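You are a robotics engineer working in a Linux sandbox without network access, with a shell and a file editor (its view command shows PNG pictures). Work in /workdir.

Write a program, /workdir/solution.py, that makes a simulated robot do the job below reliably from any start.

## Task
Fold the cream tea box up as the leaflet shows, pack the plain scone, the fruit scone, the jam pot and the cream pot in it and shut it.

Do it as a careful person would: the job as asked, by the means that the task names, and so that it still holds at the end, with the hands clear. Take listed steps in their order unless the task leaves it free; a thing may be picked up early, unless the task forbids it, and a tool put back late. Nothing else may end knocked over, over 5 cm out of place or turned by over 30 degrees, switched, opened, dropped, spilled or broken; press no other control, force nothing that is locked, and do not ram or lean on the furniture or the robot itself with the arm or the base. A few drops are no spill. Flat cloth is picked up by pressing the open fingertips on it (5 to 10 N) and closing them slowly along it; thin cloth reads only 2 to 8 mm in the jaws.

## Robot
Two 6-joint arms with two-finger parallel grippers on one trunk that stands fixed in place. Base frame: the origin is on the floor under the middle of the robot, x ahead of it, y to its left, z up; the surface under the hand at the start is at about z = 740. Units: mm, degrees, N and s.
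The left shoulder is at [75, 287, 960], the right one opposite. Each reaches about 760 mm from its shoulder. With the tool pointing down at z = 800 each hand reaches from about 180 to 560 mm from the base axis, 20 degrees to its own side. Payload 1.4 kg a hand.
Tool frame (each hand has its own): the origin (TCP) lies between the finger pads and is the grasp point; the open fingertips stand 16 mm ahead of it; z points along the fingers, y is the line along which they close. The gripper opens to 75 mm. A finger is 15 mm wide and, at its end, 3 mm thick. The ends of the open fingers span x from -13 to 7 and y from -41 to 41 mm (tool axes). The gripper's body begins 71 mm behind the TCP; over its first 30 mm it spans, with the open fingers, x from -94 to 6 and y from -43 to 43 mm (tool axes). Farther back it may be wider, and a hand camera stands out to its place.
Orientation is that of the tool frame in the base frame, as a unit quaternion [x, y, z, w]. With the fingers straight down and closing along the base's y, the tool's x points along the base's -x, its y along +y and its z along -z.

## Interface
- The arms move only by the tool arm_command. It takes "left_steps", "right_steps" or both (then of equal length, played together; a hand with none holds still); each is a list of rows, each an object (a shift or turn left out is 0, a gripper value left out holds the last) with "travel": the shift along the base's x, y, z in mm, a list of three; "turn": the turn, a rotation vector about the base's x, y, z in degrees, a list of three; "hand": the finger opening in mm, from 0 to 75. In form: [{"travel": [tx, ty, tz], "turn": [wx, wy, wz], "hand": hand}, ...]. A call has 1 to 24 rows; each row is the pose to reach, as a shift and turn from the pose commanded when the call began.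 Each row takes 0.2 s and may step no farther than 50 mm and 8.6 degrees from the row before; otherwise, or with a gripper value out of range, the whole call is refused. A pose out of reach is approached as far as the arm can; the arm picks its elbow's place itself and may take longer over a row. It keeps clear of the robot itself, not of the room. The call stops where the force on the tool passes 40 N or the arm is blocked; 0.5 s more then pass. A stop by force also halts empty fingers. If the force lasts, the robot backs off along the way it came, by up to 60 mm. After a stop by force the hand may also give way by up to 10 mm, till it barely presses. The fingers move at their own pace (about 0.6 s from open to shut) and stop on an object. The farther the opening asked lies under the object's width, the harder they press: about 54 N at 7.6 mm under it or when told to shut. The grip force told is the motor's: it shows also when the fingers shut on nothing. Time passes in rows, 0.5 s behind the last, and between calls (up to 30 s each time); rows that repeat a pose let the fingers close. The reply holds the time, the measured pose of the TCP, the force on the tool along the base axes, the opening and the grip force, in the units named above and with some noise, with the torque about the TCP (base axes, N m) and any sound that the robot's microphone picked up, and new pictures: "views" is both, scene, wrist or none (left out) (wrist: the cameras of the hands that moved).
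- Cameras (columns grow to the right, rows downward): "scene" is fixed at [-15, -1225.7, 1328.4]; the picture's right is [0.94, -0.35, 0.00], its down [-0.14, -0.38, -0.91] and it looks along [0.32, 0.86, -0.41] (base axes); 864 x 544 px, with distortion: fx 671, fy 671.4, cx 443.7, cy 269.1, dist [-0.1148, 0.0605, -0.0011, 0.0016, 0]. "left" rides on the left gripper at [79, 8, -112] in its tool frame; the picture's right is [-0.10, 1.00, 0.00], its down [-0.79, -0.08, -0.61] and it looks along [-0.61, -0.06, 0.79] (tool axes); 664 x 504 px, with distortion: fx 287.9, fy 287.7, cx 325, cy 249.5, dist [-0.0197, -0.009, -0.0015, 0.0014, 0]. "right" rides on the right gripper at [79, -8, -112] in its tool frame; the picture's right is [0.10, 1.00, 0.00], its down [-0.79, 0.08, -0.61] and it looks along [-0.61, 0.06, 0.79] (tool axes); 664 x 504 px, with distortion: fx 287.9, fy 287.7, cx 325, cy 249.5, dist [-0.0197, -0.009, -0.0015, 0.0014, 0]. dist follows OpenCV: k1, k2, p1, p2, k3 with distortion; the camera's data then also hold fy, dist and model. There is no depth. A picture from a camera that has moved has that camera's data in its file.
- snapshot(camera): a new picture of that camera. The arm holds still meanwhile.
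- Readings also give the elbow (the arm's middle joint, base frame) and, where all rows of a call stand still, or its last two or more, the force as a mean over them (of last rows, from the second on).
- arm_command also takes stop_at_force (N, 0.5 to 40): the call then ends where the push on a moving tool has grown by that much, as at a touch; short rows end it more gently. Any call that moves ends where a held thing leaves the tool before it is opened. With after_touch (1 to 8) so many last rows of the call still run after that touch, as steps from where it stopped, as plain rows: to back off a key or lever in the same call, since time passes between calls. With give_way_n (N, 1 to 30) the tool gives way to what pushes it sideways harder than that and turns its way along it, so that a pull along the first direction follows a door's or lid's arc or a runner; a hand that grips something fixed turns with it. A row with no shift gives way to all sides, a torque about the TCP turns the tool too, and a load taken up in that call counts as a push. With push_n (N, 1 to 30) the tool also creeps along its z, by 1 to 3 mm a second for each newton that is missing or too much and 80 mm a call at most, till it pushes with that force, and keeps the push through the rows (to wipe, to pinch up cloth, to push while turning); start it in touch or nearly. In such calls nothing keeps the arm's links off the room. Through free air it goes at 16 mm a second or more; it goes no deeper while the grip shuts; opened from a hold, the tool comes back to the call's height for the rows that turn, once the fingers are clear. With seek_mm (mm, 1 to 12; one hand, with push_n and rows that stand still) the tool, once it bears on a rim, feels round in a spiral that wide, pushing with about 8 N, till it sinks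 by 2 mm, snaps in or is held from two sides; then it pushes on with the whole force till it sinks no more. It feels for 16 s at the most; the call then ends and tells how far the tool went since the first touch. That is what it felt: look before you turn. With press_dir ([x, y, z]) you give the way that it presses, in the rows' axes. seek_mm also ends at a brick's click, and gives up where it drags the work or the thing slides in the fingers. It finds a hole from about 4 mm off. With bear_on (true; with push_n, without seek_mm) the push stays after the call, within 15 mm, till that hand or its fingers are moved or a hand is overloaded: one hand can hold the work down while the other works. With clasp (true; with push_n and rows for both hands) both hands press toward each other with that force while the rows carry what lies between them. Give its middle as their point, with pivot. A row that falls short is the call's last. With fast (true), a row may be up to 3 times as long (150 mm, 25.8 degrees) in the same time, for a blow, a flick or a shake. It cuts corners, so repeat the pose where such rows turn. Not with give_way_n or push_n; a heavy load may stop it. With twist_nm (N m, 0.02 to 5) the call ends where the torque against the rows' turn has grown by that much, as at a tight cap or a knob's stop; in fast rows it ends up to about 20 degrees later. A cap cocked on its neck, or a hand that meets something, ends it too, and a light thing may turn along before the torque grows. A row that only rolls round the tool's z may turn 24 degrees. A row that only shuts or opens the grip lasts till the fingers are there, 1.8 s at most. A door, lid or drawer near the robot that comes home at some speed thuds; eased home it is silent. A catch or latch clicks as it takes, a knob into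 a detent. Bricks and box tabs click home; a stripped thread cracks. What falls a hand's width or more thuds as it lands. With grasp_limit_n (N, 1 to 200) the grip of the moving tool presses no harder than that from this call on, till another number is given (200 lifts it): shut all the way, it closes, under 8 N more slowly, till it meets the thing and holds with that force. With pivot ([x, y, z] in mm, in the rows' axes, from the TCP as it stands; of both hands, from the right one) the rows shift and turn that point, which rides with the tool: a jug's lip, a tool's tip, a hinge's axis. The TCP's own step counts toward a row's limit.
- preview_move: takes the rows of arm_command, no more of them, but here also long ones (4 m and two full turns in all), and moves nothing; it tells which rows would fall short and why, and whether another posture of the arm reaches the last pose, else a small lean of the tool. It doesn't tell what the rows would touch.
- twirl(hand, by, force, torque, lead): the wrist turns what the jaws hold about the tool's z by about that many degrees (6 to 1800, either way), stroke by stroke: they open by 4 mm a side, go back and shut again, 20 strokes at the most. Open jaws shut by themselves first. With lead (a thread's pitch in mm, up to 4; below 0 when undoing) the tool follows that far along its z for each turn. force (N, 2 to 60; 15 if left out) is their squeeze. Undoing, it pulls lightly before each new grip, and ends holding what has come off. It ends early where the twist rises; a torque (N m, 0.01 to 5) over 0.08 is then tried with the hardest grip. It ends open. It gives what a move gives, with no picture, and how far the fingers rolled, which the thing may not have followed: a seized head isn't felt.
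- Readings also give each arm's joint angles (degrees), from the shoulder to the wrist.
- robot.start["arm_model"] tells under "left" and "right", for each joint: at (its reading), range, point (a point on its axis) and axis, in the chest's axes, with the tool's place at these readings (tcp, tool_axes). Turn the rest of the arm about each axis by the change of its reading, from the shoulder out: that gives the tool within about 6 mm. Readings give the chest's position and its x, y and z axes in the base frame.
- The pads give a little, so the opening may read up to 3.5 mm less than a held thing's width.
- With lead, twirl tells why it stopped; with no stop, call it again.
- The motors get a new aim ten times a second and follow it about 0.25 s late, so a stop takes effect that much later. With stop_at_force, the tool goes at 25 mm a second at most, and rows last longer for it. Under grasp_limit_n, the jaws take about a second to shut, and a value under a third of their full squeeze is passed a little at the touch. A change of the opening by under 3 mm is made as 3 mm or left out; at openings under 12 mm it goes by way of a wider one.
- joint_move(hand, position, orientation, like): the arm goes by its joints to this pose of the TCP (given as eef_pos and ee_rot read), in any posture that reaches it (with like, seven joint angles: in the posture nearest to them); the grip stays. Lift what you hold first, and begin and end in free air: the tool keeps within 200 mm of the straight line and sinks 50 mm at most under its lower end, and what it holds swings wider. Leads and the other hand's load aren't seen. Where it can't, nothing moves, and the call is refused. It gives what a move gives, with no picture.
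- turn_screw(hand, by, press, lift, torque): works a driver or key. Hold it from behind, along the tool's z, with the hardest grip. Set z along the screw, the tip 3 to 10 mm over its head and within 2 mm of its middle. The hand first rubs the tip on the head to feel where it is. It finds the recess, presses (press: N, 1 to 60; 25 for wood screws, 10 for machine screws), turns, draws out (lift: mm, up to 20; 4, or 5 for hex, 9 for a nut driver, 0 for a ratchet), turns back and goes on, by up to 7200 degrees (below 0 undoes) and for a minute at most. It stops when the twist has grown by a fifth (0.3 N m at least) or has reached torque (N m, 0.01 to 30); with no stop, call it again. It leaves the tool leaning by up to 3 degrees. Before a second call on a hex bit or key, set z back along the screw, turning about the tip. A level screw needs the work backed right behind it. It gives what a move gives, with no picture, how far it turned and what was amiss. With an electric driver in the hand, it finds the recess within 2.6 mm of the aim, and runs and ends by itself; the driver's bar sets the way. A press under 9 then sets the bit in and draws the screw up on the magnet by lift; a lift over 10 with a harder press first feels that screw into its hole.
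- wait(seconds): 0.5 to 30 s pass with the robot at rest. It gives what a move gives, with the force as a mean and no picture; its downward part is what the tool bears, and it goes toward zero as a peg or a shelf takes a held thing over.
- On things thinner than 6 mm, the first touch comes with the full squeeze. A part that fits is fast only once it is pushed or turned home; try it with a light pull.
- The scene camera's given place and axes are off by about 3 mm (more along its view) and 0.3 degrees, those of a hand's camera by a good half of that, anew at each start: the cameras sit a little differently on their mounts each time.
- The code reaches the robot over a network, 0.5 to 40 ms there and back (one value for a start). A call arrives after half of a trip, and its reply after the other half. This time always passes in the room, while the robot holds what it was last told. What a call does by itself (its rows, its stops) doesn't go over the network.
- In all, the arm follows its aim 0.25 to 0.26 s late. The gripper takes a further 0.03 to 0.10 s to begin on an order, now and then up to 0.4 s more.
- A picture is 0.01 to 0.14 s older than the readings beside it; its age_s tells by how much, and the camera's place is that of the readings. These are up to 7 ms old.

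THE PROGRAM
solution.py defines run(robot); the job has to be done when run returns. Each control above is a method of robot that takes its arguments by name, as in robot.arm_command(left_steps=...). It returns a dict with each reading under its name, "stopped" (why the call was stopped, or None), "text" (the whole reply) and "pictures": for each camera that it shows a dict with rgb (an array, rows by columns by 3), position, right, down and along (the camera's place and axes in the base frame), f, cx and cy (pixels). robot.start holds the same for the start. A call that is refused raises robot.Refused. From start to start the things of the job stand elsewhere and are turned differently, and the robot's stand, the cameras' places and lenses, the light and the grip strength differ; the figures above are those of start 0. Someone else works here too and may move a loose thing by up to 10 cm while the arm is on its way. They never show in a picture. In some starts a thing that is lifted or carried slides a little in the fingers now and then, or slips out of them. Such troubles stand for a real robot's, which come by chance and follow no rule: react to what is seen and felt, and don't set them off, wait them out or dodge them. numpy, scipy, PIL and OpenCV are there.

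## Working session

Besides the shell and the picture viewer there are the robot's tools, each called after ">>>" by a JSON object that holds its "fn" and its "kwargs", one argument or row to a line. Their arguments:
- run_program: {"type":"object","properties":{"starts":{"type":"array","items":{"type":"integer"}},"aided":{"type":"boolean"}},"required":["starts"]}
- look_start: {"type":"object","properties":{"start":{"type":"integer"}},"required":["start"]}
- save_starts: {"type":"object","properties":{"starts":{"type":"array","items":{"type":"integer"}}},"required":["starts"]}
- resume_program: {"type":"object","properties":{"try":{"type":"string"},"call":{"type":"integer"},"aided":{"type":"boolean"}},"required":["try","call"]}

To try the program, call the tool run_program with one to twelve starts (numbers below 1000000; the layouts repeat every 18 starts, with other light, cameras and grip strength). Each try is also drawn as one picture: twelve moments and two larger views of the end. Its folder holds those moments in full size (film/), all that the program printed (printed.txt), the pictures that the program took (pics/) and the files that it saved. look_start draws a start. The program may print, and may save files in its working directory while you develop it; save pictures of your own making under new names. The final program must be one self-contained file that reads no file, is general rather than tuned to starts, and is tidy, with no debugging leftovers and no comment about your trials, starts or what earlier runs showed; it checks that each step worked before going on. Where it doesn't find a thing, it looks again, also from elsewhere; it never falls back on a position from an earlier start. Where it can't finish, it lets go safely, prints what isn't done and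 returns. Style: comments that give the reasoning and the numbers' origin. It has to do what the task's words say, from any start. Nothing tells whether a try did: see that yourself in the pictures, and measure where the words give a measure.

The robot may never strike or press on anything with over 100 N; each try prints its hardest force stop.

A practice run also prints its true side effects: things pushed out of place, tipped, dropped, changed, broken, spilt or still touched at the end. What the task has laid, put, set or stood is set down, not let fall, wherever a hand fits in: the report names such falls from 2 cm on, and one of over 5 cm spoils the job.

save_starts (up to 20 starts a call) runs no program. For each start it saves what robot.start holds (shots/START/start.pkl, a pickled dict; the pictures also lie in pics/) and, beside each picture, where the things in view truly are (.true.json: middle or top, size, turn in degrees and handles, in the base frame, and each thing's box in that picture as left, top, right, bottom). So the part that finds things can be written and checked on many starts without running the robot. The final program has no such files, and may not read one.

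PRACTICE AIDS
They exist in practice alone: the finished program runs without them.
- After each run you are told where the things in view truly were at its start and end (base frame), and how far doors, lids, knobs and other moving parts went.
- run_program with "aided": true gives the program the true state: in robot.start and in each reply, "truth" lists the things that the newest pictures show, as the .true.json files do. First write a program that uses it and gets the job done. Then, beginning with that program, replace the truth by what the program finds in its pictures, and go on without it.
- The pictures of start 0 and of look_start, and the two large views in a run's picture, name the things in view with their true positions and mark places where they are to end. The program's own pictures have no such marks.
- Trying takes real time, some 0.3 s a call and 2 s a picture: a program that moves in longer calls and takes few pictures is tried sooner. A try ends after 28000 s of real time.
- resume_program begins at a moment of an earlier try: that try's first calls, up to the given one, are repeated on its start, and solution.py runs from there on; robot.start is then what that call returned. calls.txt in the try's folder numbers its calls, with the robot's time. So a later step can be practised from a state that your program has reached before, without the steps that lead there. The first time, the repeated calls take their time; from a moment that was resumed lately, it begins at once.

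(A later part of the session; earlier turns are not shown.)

```bash
cd /workdir; cat src/a_core.py
```

```text
import collections
import contextlib
import itertools
import math
import re

import cv2
import numpy as np
from scipy.optimize import least_squares
from scipy.spatial.transform import Rotation

TABLE = 740.0                       # height of the table top
CARD = 2.7                          # thickness of the card
X, Y, Z = np.eye(3)
DOWN = np.diag([-1.0, 1.0, -1.0])   # fingers straight down, closing along y
TIP = np.array([0.0, 0.0, 16.0])    # the fingertips in the tool frame
HANDS = ('left', 'right')
SIGN = {'left': 1, 'right': -1}     # the side of the base's y that a hand lives on
OTHER = {'left': 'right', 'right': 'left'}


class Trouble(Exception):
    """A step did not work."""


def vec(*v):
    return np.array(v, float)


def unit(v):
    return v / np.linalg.norm(v)


def cos_sin(degrees):
    return math.cos(math.radians(degrees)), math.sin(math.radians(degrees))


def turn(axis, degrees):
    """Rotation matrix about a unit axis."""
    (c, s), (x, y, z) = cos_sin(degrees), axis
    k = np.array([[0, -z, y], [z, 0, -x], [-y, x, 0]])
    return np.eye(3) + s * k + (1 - c) * k @ k


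def from_rotvec(degrees):
    return Rotation.from_rotvec(degrees, degrees=True).as_matrix()


def to_rotvec(R):
    return Rotation.from_matrix(R).as_rotvec(degrees=True)


def orthonormal(M):
    u, _, v = np.linalg.svd(M)
    return u @ v


class Pose:
    """Place p and axes R of a tool or a frame; for a tool also the opening w (None: keep it)."""

    def __init__(self, p, R, w=None):
        self.p, self.R, self.w = np.array(p, float), R, w

    def at(self, point):
        return self.p + np.asarray(point, float) @ self.R.T

    def local(self, point):
        return (np.asarray(point, float) - self.p) @ self.R

    def shifted(self, by):
        return Pose(self.p + by, self.R, self.w)

    def opened(self, w):
        return Pose(self.p, self.R, w)

    def tool(self, place, R, point=TIP, w=None):
        """The tool pose that puts a point of the tool at a place; place and R are given in this frame."""
        R = self.R @ R
        return Pose(self.at(place) - R @ point, R, w)

    @property
    def yaw(self):
        return math.degrees(math.atan2(self.R[1, 0], self.R[0, 0]))


# ---------------------------------------------------------------- arms

class Arm:
    """One arm: its chain, its latest readings and how far these lie from the truth."""

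    JOINTS = [0, 1, 3, 4, 5, 6]     # the third of the seven readings belongs to no joint
    # Give of the joints in degrees per N m, from the lag under load: servo plus the flex that no reading shows.
    FLEX = vec(0.05, 0.05, 0.17, 1.1, 0.5, 0.5)
    GIVE = np.degrees(1 / vec(200, 350, 250, 15, 15, 9)) + FLEX
    # The faults that part the readings from the truth: joint offsets (6, degrees), sag under the arm's own weight
    # (4, degrees per N m), shifts of the shoulder and of the tool (3 + 3, mm), and the camera's shift and turn on
    # its mount (3 mm + 3 degrees). Each has a usual value and a spread.
    USUAL = np.r_[np.zeros(6), FLEX[1:5], np.zeros(12)]
    SPREAD = np.r_[1, 1, 1.5, 1.5, 1.5, 4, 0.05, 0.1, 0.4, 0.4, [5] * 3, [1.5] * 3, [2] * 3, [0.2] * 3]

    def __init__(self, start, hand):
        model, chest = start['arm_model'][hand], vec(*start['chest position'])
        self.hand = hand
        self.home = np.array(model['at'], float)[self.JOINTS]
        self.range = np.array(model['range'], float)[self.JOINTS]
        self.points = np.array(model['point'], float)[self.JOINTS] + chest
        self.axes = np.array([unit(a) for a in np.array(model['axis'], float)[self.JOINTS]])
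        self.tool = Pose(chest + model['tcp'], orthonormal(np.array(model['tool_axes'], float).T))
        self.fault = self.USUAL
        self.read(start)
        self.command = self.reading

    def read(self, reply):
        h = self.hand
        self.reading = Pose(reply[h + '_eef_pos'], Rotation.from_quat(reply[h + '_ee_rot']).as_matrix())
        self.q = np.array(reply[h + '_joint angles'], float)[self.JOINTS]
        self.force = np.array(reply[h + '_contact_force'], float)
        self.width = reply[h + '_width']

    def chain(self, q):
        """The tool's pose and each joint's point and axis at the joint angles q."""
        R, t, points, axes = np.eye(3), np.zeros(3), [], []
        for point, axis, angle in zip(self.points, self.axes, q - self.home):
            points.append(R @ point + t)
            axes.append(R @ axis)
            r = turn(axis, angle)
            t, R = t + R @ (point - r @ point), R @ r
        return Pose(R @ self.tool.p + t, R @ self.tool.R), np.array(points), np.array(axes)

    def solve(self, pose, q=None):
        """Joint angles for a pose, and the degrees left to the nearest joint end (below 0: out of reach)."""
        q = self.home if q is None else q
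        for _ in range(40):
            now, points, axes = self.chain(q)
            miss = np.r_[pose.p - now.p, 200 * np.radians(to_rotvec(pose.R @ now.R.T))]
            if np.abs(miss).max() < 0.1:
                return q, min((q - self.range[:, 0]).min(), (self.range[:, 1] - q).min())
            J = np.r_[np.cross(axes, now.p - points).T, 200 * axes.T]
            step = np.degrees(np.linalg.solve(J.T @ J + 25 * np.eye(6), J.T @ miss))
            q = q + step * min(1, 20 / np.abs(step).max())
        return q, -np.linalg.norm(miss)

    def effects(self, q):
        """6 x 16 matrix: how the first 16 faults shift (mm) and turn (degrees) the tool at the angles q."""
        pose, points, axes = self.chain(q)
        # Rough masses (kg) and centres of the links give the weight's torque on each joint.
        links = [(1, 1.2, (points[1] + points[2]) / 2), (2, 1.0, (points[2] + points[3]) / 2),
                 (3, 0.4, points[3]), (4, 0.4, points[4]), (5, 0.7, pose.at((-44, 0, -90)))]
        torque = [sum(m * np.cross(c - points[j], -9.81e-3 * Z) @ axes[j] for k, m, c in links if k >= j)
                  for j in range(1, 5)]
        J = np.r_[np.radians(np.cross(axes, pose.p - points)).T, axes.T]
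        return np.c_[J, J[:, 1:5] * torque, np.eye(6, 3), np.eye(6, 3) @ pose.R]

    def camera_effects(self, camera):
        """How all the faults shift and turn the hand's camera, which is now read to be at that place."""
        effects = self.effects(self.q)
        effects[:3] += np.radians(np.cross(effects[3:].T, camera - self.reading.p)).T
        return np.c_[effects, np.kron(np.eye(2), self.reading.R)]

    def corrected(self, pose, q, way=1):
        """The true pose for a read one (way 1), or the reading for a true one (way -1)."""
        e = way * self.effects(q) @ self.fault[:16]
        return Pose(pose.p + e[:3], from_rotvec(e[3:]) @ pose.R, pose.w)

    @property
    def pose(self):
        return self.corrected(self.reading, self.q)

    @property
    def aim(self):
        return self.corrected(self.command, self.q).opened(None)

    def as_read(self, pose):
        return self.corrected(pose, self.solve(pose, self.q)[0], -1)

    def pushing(self, pose, force, point=TIP):
        """The pose to command so that the soft arm stands at `pose` while `point` pushes with `force`."""
        q = self.solve(pose, self.q)[0]
        now, points, axes = self.chain(q)
        bent = self.chain(q + self.GIVE * (np.cross(axes, now.at(point) - points) @ force) / 1000)[0]
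        return Pose(pose.p + bent.p - now.p, bent.R @ now.R.T @ pose.R, pose.w)


class Body:
    """Moves both arms through true poses."""

    SAFE = TABLE + 68               # fingertips at this height clear the open tray and all the food

    def __init__(self, robot):
        self.robot = robot
        self.arms = {h: Arm(robot.start, h) for h in HANDS}
        self.clicks = 0

    def note(self, reply):
        for arm in self.arms.values():
            arm.read(reply)
        self.clicks += ' '.join(re.findall(r'heard:.*', reply['text'])).count('click')
        return reply

    def rows(self, hand, poses):
        now = self.arms[hand].command
        return [dict(travel=(p.p - now.p).tolist(), turn=to_rotvec(p.R @ now.R.T).tolist(),
                     **({} if p.w is None else {'hand': float(p.w)})) for p in poses]

    def paths(self, goals):
        """Goals (a pose or a list for each hand) as lists of equal length, in terms of the readings."""
        goals = {h: g if isinstance(g, list) else [g] for h, g in goals.items()}
        n = max(map(len, goals.values()))
        paths = {h: [self.arms[h].as_read(p) for p in g] for h, g in goals.items()}
        return {h: p + p[-1:] * (n - len(p)) for h, p in paths.items()}

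    def move(self, goals, step=12, twist=4, rest=0, carrying=False):
        """Straight lines through the goals at `step` mm and `twist` degrees a row, then `rest` rows still."""
        poses = {h: p + p[-1:] * rest for h, p in self.cut(self.paths(goals), step, twist).items()}
        while any(poses.values()):
            part = {h: p[:24] for h, p in poses.items()}
            reply = self.note(self.robot.arm_command(**{h + '_steps': self.rows(h, p) for h, p in part.items()}))
            stopped, short = reply['stopped'], [h for h in part if h + ' hand out of reach' in reply['text']]
            aims = {h: part[h][-1] if h in part else arm.command for h, arm in self.arms.items()}
            for h, arm in self.arms.items():
                # A call that was cut short leaves the command where the hand has got to, a stop that of both hands.
                arm.command = arm.reading if stopped or h in short else aims[h]
            if stopped and 'left the tool' in stopped and not carrying:
                # Card that touched both fingers for a moment counts as a held thing; the move goes on.
                row = int(re.search(r'stopped in row (\d+)', reply['text']).group(1))
                left = len(next(iter(poses.values()))) - row + 1
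                poses = self.cut({h: poses[h][-left:] if h in poses else [aims[h].opened(None)] * left for h in HANDS},
                                 step, twist)
            elif stopped or short:
                raise Trouble(stopped or f'the {short[0]} hand could not get there')
            else:
                poses = {h: p[24:] for h, p in poses.items()}

    def cut(self, paths, step, twist):
        """The paths, from the present commands on, cut into rows."""
        last = {h: self.arms[h].command for h in paths}
        poses = {h: [] for h in paths}
        for goal in (dict(zip(paths, g)) for g in zip(*paths.values())):
            spin = {h: to_rotvec(goal[h].R @ last[h].R.T) for h in goal}
            n = math.ceil(max(max(np.linalg.norm(goal[h].p - last[h].p) / step, np.linalg.norm(spin[h]) / twist, 0.1)
                              for h in goal) - 1e-6)
            for h in goal:
                poses[h] += [Pose(last[h].p + (goal[h].p - last[h].p) * i / n,
                                  from_rotvec(spin[h] * i / n) @ last[h].R, goal[h].w) for i in range(1, n + 1)]
            last = goal
        return poses

    def possible(self, goals):
        paths = self.paths(goals)
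        reply = self.robot.preview_move(**{h + '_steps': self.rows(h, p) for h, p in paths.items()})
        return 'fall short' not in reply['text']

    def routes(self, goals, heights):
        """Ways from here to the goals: up, across and down; first straight, then with the hands ever more apart."""
        for apart in (None, 0, 60, 130):
            way = {}
            for h, goal in goals.items():
                now, goal = self.arms[h].aim, goal[0] if isinstance(goal, list) else goal
                a, b = (p.shifted(Z * max(0, heights.get(h, self.SAFE) - p.at(TIP)[2])) for p in (now, goal))
                # The wrist cannot roll through half a turn from DOWN, so a wide roll goes by way of the middle.
                rolls = [Pose(p.p, p.R @ DOWN).yaw for p in (a, b)]
                half = (turn(Z, sum(rolls) / 2) @ DOWN if abs(rolls[0] - rolls[1]) > 100 else
                        from_rotvec(to_rotvec(b.R @ a.R.T) / 2) @ a.R)
                across = [Pose((a.p + b.p) / 2, half, goal.w)]
                if apart is not None:
                    # Between x = 300 and 390 a hand is clear of the trunk and well within reach.
                    across = [p.shifted(vec(np.clip(p.p[0], 300, 390) - p.p[0], SIGN[h] * apart, 0))
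                              for p in [a] + across + [b]]
                way[h] = [a] + across + [b, goal]
            yield way

    def route(self, goals, heights):
        """A way that the arms can go, or None. Where a goal is a list, the way to its first pose, if all are in reach."""
        later = {h: g[1:] if isinstance(g, list) else [] for h, g in goals.items()}
        return next((way for way in self.routes(goals, heights) if self.possible({h: way[h] + later[h] for h in way})), None)

    def travel(self, goals, **heights):
        """Go through free air to the goals, with each hand's fingertips at least at its height."""
        way = self.route(goals, heights)
        if not way:
            raise Trouble('no way for the arms')
        self.move(way, step=45, twist=8.3, rest=1)
        self.settle(goals)

    def settle(self, hands):
        """In free air a hand rests within 4 mm of its command; if not, the command was lost track of."""
        lost = {h: arm.aim for h, arm in self.arms.items()
                if h in hands and np.linalg.norm(arm.command.p - arm.reading.p) > 6}
        if lost:
            self.wait(0.5)
            lost = {h: p for h, p in lost.items() if np.linalg.norm(self.arms[h].pose.p - p.p) > 5}
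            for h in lost:
                self.arms[h].command = self.arms[h].reading
            if lost:
                self.move(lost)

    def grip(self, hand, width, limit=200):
        self.note(self.robot.arm_command(**{hand + '_steps': [{'hand': width}] * 2}, grasp_limit_n=limit))
        return self.arms[hand].width

    def wait(self, seconds):
        self.note(self.robot.wait(seconds=seconds))
```

```bash
cd /workdir; cat src/b_sight.py
```

```text
# ---------------------------------------------------------------- the card

def mirrored(half):
    return [half[0]] + [(-x, y) for x, y in half] + half[:0:-1]


# Each panel's parent and its outline as the blank lies flat, the crease to the parent first. The box frame lies on
# the table under the middle of the base, with y toward the front wall. "Far" is its +x side, away from the robot.
PANELS = {'base': (None, mirrored([(84, -89), (84, 89)])),
          'front wall': ('base', mirrored([(85.2, 89), (85.2, 132)])),
          'wall top': ('front wall', mirrored([(81.5, 132), (81.5, 138.7)])),
          'inner wall': ('wall top', mirrored([(81.5, 138.7), (78, 178.4)])),
          'back wall': ('base', mirrored([(84, -89), (84, -132.2)])),
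          'lid': ('back wall', mirrored([(79.5, -132.2), (79.5, -300.2)])),
          'flap': ('lid', mirrored([(75, -300.2), (63, -334.3)]))}
SIDES = {1: 'far', -1: 'near'}
for s, side in SIDES.items():
    for name, parent, outline in (
            (' side', side + ' side', [(84, 85.6), (84, -85.6), (127, -85.6), (127, 85.6)]),
            (' front ear', side + ' side', [(125, 85.6), (86.4, 85.6), (86.4, 139.8), (116, 139.8), (125, 122)]),
            (' back ear', side + ' side', [(125, -85.6), (86.4, -85.6), (86.4, -135.6), (116, -135.6), (125, -118)]),
            (' wing', 'lid', [(79.5, -295), (79.5, -136.3), (92, -143.5), (104, -158), (113, -177), (113, -282.5)]),
            (' tab', 'inner wall', [(29, 178.4), (63, 178.4), (63, 181.2), (29, 181.2)])):
        PANELS[side + name] = ('base' if name == ' side' else parent, [(s * x, y) for x, y in outline])


class Card:
    """The blank as slabs on hinges. Their faces are white, and their cut edges as brown as the table."""

    def __init__(self):
        self.names = list(PANELS)
        self.parents = [parent and self.names.index(parent) for parent, _ in PANELS.values()]
        outlines = [np.c_[outline, np.full(len(outline), CARD / 2)] for _, outline in PANELS.values()]
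        self.hinges = np.array([(o[0] + o[1]) / 2 for o in outlines])
        self.axes = np.array([unit(o[1] - o[0]) * np.sign(np.cross(o[1] - o[0], o[2] - o[0])[2]) for o in outlines])
        self.carries = np.eye(len(outlines), dtype=bool)      # [panel, crease]: the crease swings the panel
        planes, marks = [], []
        for i, outline in enumerate(outlines):
            if i:
                self.carries[i] |= self.carries[self.parents[i]]
            creases = [j for j, name in enumerate(self.names) if j == i or self.parents[j] == i and 'tab' not in name]
            faces = [(*Z, CARD, True), (*-Z, 0, True)]
            for a, b in zip(outline, np.roll(outline, -1, 0)):
                along, length = unit(b - a), np.linalg.norm(b - a)
                out = np.cross(along, Z) * np.sign(np.cross(along, Z) @ (a - outline.mean(0)))
                folded = any(abs(self.axes[j] @ out) + abs((self.hinges[j] - a) @ out) < 0.1 for j in creases)
                faces.append((*out, out @ a, folded))
                marks += [(*(a + along * d + Z * z), *along, i)
                          for d in np.arange(length % 6 / 2 + 3, length - 2, 6) for z in (-CARD / 2, CARD / 2)]
            planes.append(faces + faces[:1] * (8 - len(faces)))
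        self.planes, self.marks = np.array(planes, float), np.array(marks)

    def unmoved(self, creases):
        """Which panels none of these creases swings."""
        return ~self.carries[:, [self.names.index(name) for name in creases]].any(1)

    def reach(self, crease):
        """How far from a crease the card that it swings extends."""
        i = self.names.index(crease)
        marks = self.marks[~self.unmoved([crease])[self.marks[:, 6].astype(int)], :3]
        return np.linalg.norm(np.cross(marks - self.hinges[i], self.axes[i]), axis=1).max()

    def points(self, frames, column=0):
        """The marks along all edges where they now are; with column 3, the edges' directions there."""
        panel = self.marks[:, 6].astype(int)
        turned = np.einsum('nij,nj->ni', frames[0][panel], self.marks[:, column:column + 3])
        return turned if column else turned + frames[1][panel]

    def frames(self, box, angles):
        """For each panel the turn and shift that take it from flat to where it is."""
        R, t = [box.R], [box.p]
        for name, parent, hinge, axis in list(zip(self.names, self.parents, self.hinges, self.axes))[1:]:
            R.append(R[parent] @ turn(axis, angles[name]))
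            t.append(t[parent] + (R[parent] - R[-1]) @ hinge)
        return np.array(R), np.array(t)

    def cast(self, frames, origin, rays):
        """How far along each ray it meets the card (inf: never), and whether the card is white there."""
        normals = np.einsum('pij,pfj->pfi', frames[0], self.planes[..., :3])
        room = self.planes[..., 3] + np.einsum('pfi,pi->pf', normals, frames[1] - origin)
        rate = (normals.reshape(-1, 3) @ rays.T + 1e-9).astype(np.float32).reshape(*room.shape, -1)
        reach = room[..., None].astype(np.float32) / rate
        entry = np.where(rate < 0, reach, 0)
        near = entry.max(1)
        near[near >= np.where(rate > 0, reach, np.inf).min(1)] = np.inf
        panel, each = near.argmin(0), np.arange(len(rays))
        depth = near[panel, each]
        return depth, np.isfinite(depth) & (self.planes[panel, entry[panel, :, each].argmax(1), 4] > 0)

    def edges(self, frames, view, anywhere=False):
        """Points where the view should show white card end: place, panel, pixel and the way out of the white."""
        panel = self.marks[:, 6].astype(int)
        place, along = self.points(frames), self.points(frames, 3)
        pixel = view.project(place)
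        out = (view.project(place + along) - pixel) @ [[0, 1], [-1, 0]]
        out /= np.linalg.norm(out, axis=1)[:, None] + 1e-9
        depth = view.camera.local(place)[:, 2]
        k = np.flatnonzero((np.isfinite(view.sample(view.white, pixel)) | anywhere) & (depth > 30))

        def beside(pixels):
            return self.cast(frames, view.camera.p, view.rays(pixel[k] + pixels * out[k]))

        (near, white), (far, also) = beside(0.3), beside(-0.3)
        out[k[white]] *= -1
        k = k[(white != also) & (np.minimum(near, far) > depth[k] - 4)]
        # Blur swallows a strip of white or of brown that is much under two pixels wide.
        k = k[beside(-2)[1] & ~beside(1.3)[1]]
        return place[k], panel[k], pixel[k], out[k]


# ---------------------------------------------------------------- pictures

# The food in the order of packing: the hand on its side, its top's radius and height, and its place in the box.
Food = collections.namedtuple('Food', 'hand radius height spot')
FOOD = {'plain scone': Food('left', 23, 26, (33, 33)), 'fruit scone': Food('left', 23, 26, (-33, 33)),
        'jam pot': Food('right', 20, 30, (33, -33)), 'cream pot': Food('right', 24, 28, (-33, -33))}


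def ramp(values, zero, one):
    return np.nan_to_num((values - zero) / (one - zero)).clip(0, 1)


class View:
    """A picture without its distortion. `slope` tells how the robot's faults shift and turn its camera."""

    def __init__(self, picture, slope):
        self.focal, self.middle = vec(picture['f'], picture['fy']), vec(picture['cx'], picture['cy'])
        lens = np.r_[np.c_[np.diag(self.focal), self.middle], [Z]]
        self.rgb = cv2.undistort(np.asarray(picture['rgb'], np.float32), lens, vec(*picture['dist']))
        self.given = Pose(picture['position'], orthonormal(np.c_[picture['right'], picture['down'], picture['along']]))
        self.camera, self.slope = self.given, slope
        self.own = np.zeros(6)      # what is left over for this picture alone, chiefly play in the joints
        # Light and shade change the brightness tenfold but leave blue over red alone: about 0.47 on the wood,
        # 1.7 times that on the card and 3 times that on the trays.
        red, green, blue = np.moveaxis(cv2.GaussianBlur(self.rgb, (0, 0), 0.7) + 1, 2, 0)
        wooden = (blue < 0.62 * red) & (red > 90)
        wood, grain = ([np.median((c / red)[wooden]) for c in (blue, green)] if wooden.sum() > 5000 else (0.47, 0.74))
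        self.tint, self.hue = blue / red / wood, green / red / grain
        # The grippers are as grey as the card but far darker; thin dark lines are the card's own cut edges.
        dark = (red < np.where(self.tint > 1.2, 0.36, 0.27) * np.percentile(red, 90)).astype(np.uint8)
        self.dark = cv2.dilate(cv2.morphologyEx(dark, cv2.MORPH_OPEN, np.ones((7, 7))), np.ones((5, 5))) > 0
        self.white = np.where(self.dark | (self.tint > 2.3), np.nan, blue - 1.3 * wood * red).astype(np.float32)

    def aim(self, faults):
        twist = self.slope @ faults + self.own
        self.camera = Pose(self.given.p + twist[:3], from_rotvec(twist[3:]) @ self.given.R)

    def project(self, places):
        seen = self.camera.local(places)
        return seen[..., :2] / np.maximum(seen[..., 2:], 1) * self.focal + self.middle

    def rays(self, pixels):
        flat = (pixels - self.middle) / self.focal
        return np.concatenate([flat, np.ones_like(flat[..., :1])], -1) @ self.camera.R.T

    def ground(self, pixels, height):
        rays = self.rays(pixels)
        return self.camera.p + rays * (height - self.camera.p[2]) / rays[..., 2:]

    @staticmethod
    def sample(image, pixels):
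        """The image at the pixels; nan outside it."""
        if not pixels.size:
            return np.zeros(pixels.shape[:-1])
        grid = pixels.reshape(len(pixels), -1, 2).astype(np.float32)
        values = cv2.remap(image, grid, None, cv2.INTER_LINEAR, borderValue=(np.nan,) * 3)
        return values.reshape(pixels.shape[:-1] + image.shape[2:])

    def steps(self, pixels, out, radius):
        """Where within the radius the white ends, along `out`, and how clearly: 0 to 1, or nan if that is hidden."""
        offsets = np.arange(-radius - 2, radius + 2.1, 0.5)
        line = self.sample(self.white, pixels[:, None] + offsets[:, None] * out[:, None])
        inner, outer = line[:, :-6], line[:, 6:]
        clear = np.nan_to_num((inner > 0) * (inner - outer) / (np.abs(inner) + np.abs(outer) + 8))
        drop = np.nan_to_num(line[:, 1:-5] - line[:, 5:-1])
        best, each = (drop * clear.clip(0))[:, 1:-1].argmax(1) + 1, np.arange(len(line))
        a, b, c = (drop[each, best + k] for k in (-1, 0, 1))
        offset = offsets[3 + best] + np.clip(0.25 * (c - a) / np.maximum(2 * b - a - c, 1e-3), -0.5, 0.5)
        return offset, np.where(np.isnan(inner + outer)[:, len(offsets) // 2 - 3], np.nan, clear[each, best])

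    def rates(self, places, out):
        """Pixels along `out` for each mm that a place moves, and for each mm and degree that the camera does."""
        seen = self.camera.local(places)
        across = out * self.focal / seen[:, 2:]
        rate = np.c_[across, -(across * seen[:, :2]).sum(1) / seen[:, 2]] @ self.camera.R.T
        return rate, -np.c_[rate, np.radians(np.cross(places - self.camera.p, rate))]

    def food(self, name, top, taken=()):
        """Where that item's top, at that height, shows best, and how well from 0 to 1. `taken` places don't count."""
        grid = np.stack(np.meshgrid(np.arange(170, 770, 1.5), np.arange(-720, 720, 1.5), top, indexing='ij'), -1)[:, :, 0]
        pixels, radius = self.project(grid), FOOD[name].radius
        hue, tint, red = (self.sample(image, pixels) for image in (self.hue, self.tint, self.rgb[..., 0].copy()))

        def share(image, inner, outer, toward=(0, 0)):
            x, y = np.ogrid[-33:34:1.5, -33:34:1.5]
            r = np.hypot(x, y)
            ring = ramp(r, inner - 1.5, inner) * ramp(r, outer + 1.5, outer) * (x * toward[0] + y * toward[1] >= r * any(toward) / 2)
            return cv2.filter2D(image.astype(np.float32), -1, ring / ring.sum())

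        # Against the wood, hue and tint are 0.82 and 0.66 on a crust, 0.55 and 0.75 on the jam's rim, 1.1 and 0.8 on
        # the cream's rim, and 1.25 and 1.6 on the pots' labels.
        if 'scone' in name:
            crust = ramp(hue, 0.94, 0.86) * ramp(hue, 0.6, 0.7) * ramp(tint, 1.1, 0.9)
            score = share(crust, 0, radius - 1) - share(crust, radius + 2, radius + 6)
            # Currants are specks under 0.8 times as bright as the crust around them.
            red = np.nan_to_num(red)
            currants = ramp(share(red < 0.8 * cv2.blur(red, (7, 7)), 0, radius - 5), 0.004, 0.02)
            score *= 0.8 + 0.2 * (currants if 'fruit' in name else 1 - currants)
        else:
            rim = ramp(hue, 0.95, 0.7) if 'jam' in name else ramp(hue, 0.88, 0.98)
            label = ramp(tint, 1.05, 1.35)
            # A corner of the card on the wood has both colours too, but not all the way round.
            score = np.prod([(share(rim * (1 - label), radius - 4, radius - 1.5, way) +
                              share(label * (tint < 2.3), radius - 9, radius - 7, way) - 1).clip(0)
                             for way in ((1, 0), (0, 1), (-1, 0), (0, -1))], 0) ** 0.25
            if 'jam' in name:
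                # From afar the rim blurs away, but nothing else on the table is red.
                score = np.maximum(score, 0.56 * np.tanh(6 * share(ramp(hue, 0.76, 0.66), 0, radius + 2)))
        for place in taken:
            score[np.linalg.norm(grid[..., :2] - place[:2], axis=2) < 30] = 0
        best = grid[np.unravel_index(score.argmax(), score.shape)]
        weight = (score - 0.85 * score.max()).clip(1e-9) * (np.linalg.norm(grid - best, axis=2) < 10)
        return np.tensordot(weight, grid, 2) / weight.sum(), score.max()

    def fingertip(self, guess):
        """The pixel of the fingertip that points up the picture near the guess, or None."""
        grid = guess + np.stack(np.meshgrid(np.arange(-16, 16, 0.25), np.arange(-12, 22, 0.25)), -1)
        red = self.sample(self.rgb, grid)[..., 0]
        finger, behind = np.percentile(red, 12), np.median(red[:40])
        count, labels = cv2.connectedComponents((red < (finger + behind) / 2).astype(np.uint8))
        rows, columns = np.nonzero(labels == np.bincount(labels[-1], minlength=count + 1)[1:].argmax() + 1)
        if behind < 2.2 * finger or not len(rows) or rows.min() == 0:
            return None
        # The tip is 3 mm, some 6 pixels, wide: its top 3 pixels cover about 18.
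        top = rows < rows.min() + 12
        return grid[0, 0] + vec(columns[top].mean(), rows[top].mean()) / 4 if 10 < top.sum() / 16 < 26 else None


class Sight:
    """Keeps the box's pose, its creases' angles and the robot's faults in step with the pictures."""

    SLOTS = {'left': slice(0, 22), 'right': slice(22, 44), 'scene': slice(44, 50)}
    FINGERTIP = vec(4.5, 39.55, 16)    # what a hand's camera sees as the end of an open finger

    def __init__(self, arms):
        self.arms, self.card, self.levers = arms, Card(), {}
        self.box = self.kept = None     # the pose being worked out, and the one that the last look ended with
        self.angles = dict.fromkeys(self.card.names[1:], 0.0)
        self.faults = np.r_[Arm.USUAL, Arm.USUAL, np.zeros(6)]
        # Covariance of the faults and of the box's x, y and yaw.
        self.doubt = np.diag(np.r_[Arm.SPREAD, Arm.SPREAD, [4] * 3, [0.3] * 3, 30, 30, 10] ** 2)
        for hand, arm in arms.items():
            arm.fault = self.faults[self.SLOTS[hand]]

    def view(self, camera, picture):
        view, arm = View(picture, np.zeros((6, len(self.faults)))), self.arms.get(camera)
        if arm:
            # The camera's place is reckoned from the tool's, so that the two cannot drift apart.
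            view.given.p = arm.reading.p - view.given.R @ self.levers.setdefault(camera, view.given.local(arm.reading.p))
        view.slope[:, self.SLOTS[camera]] = arm.camera_effects(view.given.p) if arm else np.eye(6)
        view.aim(self.faults)
        return view

    def mount(self, hand, view):
        """Learn from the open fingertips in its picture how a hand's camera sits. Tells whether both showed."""
        arm, mount = self.arms[hand], np.arange(len(self.faults))[self.SLOTS[hand]][-6:]
        view.camera = view.given
        tips = arm.reading.at([self.FINGERTIP * (1, k, 1) for k in (-1, 1)])
        guesses = view.project(tips)
        found = [view.fingertip(guess) for guess in guesses]
        seen = arm.width > 74 and all(pixel is not None for pixel in found)
        if seen:
            J = np.zeros((4, len(self.doubt)))
            J[:, mount] = view.rates(tips.repeat(2, 0), np.tile(np.eye(2), (2, 1)))[1] @ view.slope[:, mount]
            gain = self.doubt @ J.T @ np.linalg.inv(J @ self.doubt @ J.T + 0.5 ** 2 * np.eye(4))
            self.faults += gain[:-3] @ ((found - guesses).ravel() - J[:, :-3] @ self.faults)
            self.doubt -= gain @ J @ self.doubt
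        view.aim(self.faults)
        return seen

    def release(self, box):
        """Forget where the box was; it is now somewhere near this pose."""
        self.box = self.kept = box
        self.doubt[-3:], self.doubt[:, -3:] = 0, 0
        self.doubt[-3:, -3:] = np.diag(vec(30, 30, 10) ** 2)

    def align(self, view, shift, swing):
        """Shift and turn a view's camera, whose place is not yet known well, until it sees the box where it is."""
        box = self.search([view], self.box, shift, swing)[0]
        view.own += np.r_[self.box.at(box.local(view.camera.p)) - view.camera.p, 0, 0, self.box.yaw - box.yaw]
        view.aim(self.faults)

    def search(self, views, box, shift, swing, leave=()):
        """The pose within `shift` mm and `swing` degrees of the box that best puts card inside its outline and
        table outside, and the share of the outline where that holds."""
        counts = self.card.unmoved(leave)
        for margin, step, twist in ((8, 10, 3), (3, 2.5, 0.75)):
            frames = self.card.frames(box, self.angles)
            grid = np.arange(-shift, shift + 0.1, step)
            shifts = np.stack(np.meshgrid(grid, grid, 0), -1).reshape(-1, 3).astype(np.float32)
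            turns = np.arange(-swing, swing + 0.1, twist)
            score, count = np.zeros((len(turns), len(shifts))), 1
            for view in views:
                places, panel, _, out = self.card.edges(frames, view, anywhere=True)
                out = margin * out @ view.camera.R[:, :2].T
                (_, white), (depth, _) = (self.card.cast(frames, view.camera.p, places + k * out - view.camera.p)
                                          for k in (-1, 1))
                pairs = np.stack([places - out, places + out])[:, white & np.isinf(depth) & counts[panel]][:, ::2]
                colour = np.where(np.isnan(view.white), np.nan, np.log(view.tint.clip(1.05, 1.6)) / 0.42).astype(np.float32)
                for i, angle in enumerate(turns):
                    turned = box.p + (pairs - box.p) @ turn(Z, angle).T
                    inner, outer = (view.sample(colour, view.project(shifts[:, None] + p)) for p in turned)
                    score[i] += np.nansum(inner - outer, 1)
                count += pairs.shape[1]
            i, k = np.unravel_index(score.argmax(), score.shape)
            box, shift, swing = Pose(box.p + shifts[k], turn(Z, turns[i]) @ box.R), step, twist
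        return box, score.max() / count

    def scan(self, views, trials):
        """Of the trial angles, adopt those whose edges the views show best."""
        def score(trial):
            frames = self.card.frames(self.box, {**self.angles, **trial})
            total = 0
            for view in views:
                offset, clear = view.steps(*self.card.edges(frames, view)[2:], 2.5)
                total += np.nansum(np.minimum(clear, 0.6) * (1 - (offset / 4) ** 2) - 0.25)
            return total

        self.angles.update(max(trials, key=score))

    def fit(self, views, radii, leave=(), learn=True):
        """Bring faults, pose and angles into the best agreement with the edges, seeking these ever nearer.
        Panels swung by the creases in `leave` don't count. Gives the share of edges met in each view."""
        names, n = self.card.names, len(self.faults)
        first = n + 2 + len(names)
        # Unknowns: faults, box (x, y, yaw), angles, each view's own twist. A crease that was folded creeps.
        creep = [0.01 if 'tab' in name else 0.5 if abs(self.angles[name]) < 3 else 3 for name in names[1:]]
        prior = np.diag(np.r_[np.zeros(n), 0.3, 0.3, 0.1, creep, ([0.8] * 3 + [0.2] * 3) * len(views)] ** 2)
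        prior[:n + 3, :n + 3] += self.doubt
        weight, faults = np.linalg.inv(prior), self.faults.copy()
        moved = np.r_[np.zeros(first), np.ravel([view.own for view in views])]
        moved[n:n + 3] = *(self.box.p - self.kept.p)[:2], to_rotvec(self.box.R @ self.kept.R.T)[2]
        counts = self.card.unmoved(leave)
        for radius in radii:
            R, t = frames = self.card.frames(self.box, self.angles)
            axes, hinges = np.einsum('pij,pj->pi', R, self.card.axes), np.einsum('pij,pj->pi', R, self.card.hinges) + t
            axes[0], hinges[0] = Z, self.box.p
            rows, misses, shares = [], [], []
            for i, view in enumerate(views):
                places, panel, pixels, out = self.card.edges(frames, view)
                offset, clear = view.steps(pixels, out, radius)
                k = (clear > 0.3) & counts[panel]
                shares.append((k & (np.abs(offset) < 1.2)).sum() / ((np.isfinite(clear) & counts[panel]).sum() + 10))
                rate, twist = view.rates(places[k], out[k])
                swing = np.einsum('npi,ni->np', np.cross(axes, places[k, None] - hinges), rate)
                J = np.zeros((k.sum(), len(moved)))
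                J[:, :first] = np.c_[twist @ view.slope, rate[:, :2], np.radians(swing) * self.card.carries[panel[k]]]
                J[:, first + 6 * i:first + 6 * i + 6] = twist
                rows.append(J)
                misses.append(offset[k])
            J, miss, step = np.concatenate(rows), np.concatenate(misses), np.zeros(len(moved))
            scale = max(0.6, radius / 4)
            for _ in range(4):
                # Cauchy weights: an edge that belongs to something else pulls hardly at all.
                trust = 1 / (scale ** 2 + (miss - J @ step) ** 2) / 2
                normal = J.T @ (J * trust[:, None]) + weight
                step = np.linalg.solve(normal, J.T @ (trust * miss) - weight @ moved)
            moved += step
            self.box = Pose(self.box.p + (*step[n:n + 2], 0), turn(Z, step[n + 2]) @ self.box.R)
            for name, change in zip(names[1:], step[n + 3:first]):
                self.angles[name] = max(self.angles[name] + change, -60 if 'ear' in name else -4)
            for view, own in zip(views, moved[first:].reshape(-1, 6)):
                view.own = own.copy()
                view.aim(faults + moved[:n])
        if learn:
            self.faults += moved[:n]
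            self.kept, self.doubt = self.box, np.linalg.inv(normal)[:n + 3, :n + 3]
        else:
            for view in views:
                view.own += view.slope @ moved[:n]
        return shares

    def update(self, views, creases=()):
        """Take in new views, with the angles of these creases unknown. Tells whether they showed the box."""
        angles, kept = dict(self.angles), self.kept
        found = self.search(views, kept, 120, 21, creases)[0]
        # The search is good to a few mm, so a box that seems to have moved less than 10 is taken to lie still.
        if np.linalg.norm(found.p - kept.p) > 10 or abs(found.yaw - kept.yaw) > 3 or self.doubt[-1, -1] > 50:
            self.release(found)
        self.fit(views, (9, 6, 3), creases, learn=False)
        for name in creases:
            low, high = (-60, 130) if 'ear' in name else (-6, 110)
            self.scan(views, [{name: angle} for angle in np.arange(low, high, math.degrees(4 / self.card.reach(name)))])
        if max(self.fit(views, (4, 3, 2), learn=False)) < 0.5:
            self.angles.update(angles)
            self.release(kept)
            return False
        self.fit(views, (2, 2))
        return True


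class Room:
    """The table seen from above: where its near edge runs and how much free space there is at each place."""

    CELL = 3
    XS, YS = np.arange(150, 720, CELL), np.arange(-630, 630, CELL)

    def __init__(self, sight, views):
        grid = np.stack(np.meshgrid(self.XS, self.YS, TABLE, indexing='ij'), -1)[:, :, 0]
        tints, rises = [], []
        for view in views:
            pixels = view.project(grid)
            tints.append(view.sample(np.where(view.dark, np.nan, view.tint).astype(np.float32), pixels))
            # The floor is wood too, but darker and duller than the table.
            red, _, blue = np.moveaxis(view.sample(view.rgb, pixels), 2, 0)
            glow = np.where(tints[-1] < 1.45, np.log(np.maximum(red - blue, 5)), np.nan)[:, np.abs(self.YS) < 300]
            rises.append((glow[4:] + glow[3:-1] - glow[1:-3] - glow[:-4]).clip(-1, 1) / 2)
        rises = np.concatenate(rises, 1)[self.XS[2:-2] < sight.box.p[0]]
        rise = np.nansum(rises, 1) / (np.isfinite(rises).sum(1) + 60)
        # The grain gives steps of up to 0.1, the edge 0.2 or more. An edge out of view is too near to matter.
        self.edge = self.XS[rise.argmax() + 2] if rise.max() > 0.14 else 0
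        above = sight.box.p + 5000 * Z
        blank = sight.card.cast(sight.card.frames(sight.box, sight.angles), above, (grid - above).reshape(-1, 3))[0]
        blank = cv2.dilate(np.isfinite(blank).reshape(grid.shape[:2]).astype(np.uint8), np.ones((3, 3)))
        # Whatever most views don't show as wood is in the way, unless it is the blank or lies off the table.
        taken = (np.ma.median(np.ma.masked_invalid(tints), 0).filled(0) > 1.33) & (blank == 0)
        taken[self.XS < self.edge] = False
        taken = cv2.morphologyEx(taken.astype(np.uint8), cv2.MORPH_OPEN, np.ones((5, 5)))
        inside, outside = (cv2.distanceTransform(mask, cv2.DIST_L2, 5) for mask in (taken, 1 - taken))
        self.free = self.CELL * (outside - inside)

    def clearance(self, places):
        cells = np.rint((places[:, :2] - (self.XS[0], self.YS[0])) / self.CELL).astype(int)
        return self.free[tuple(cells.clip(0, np.array(self.free.shape) - 1).T)].min()
```

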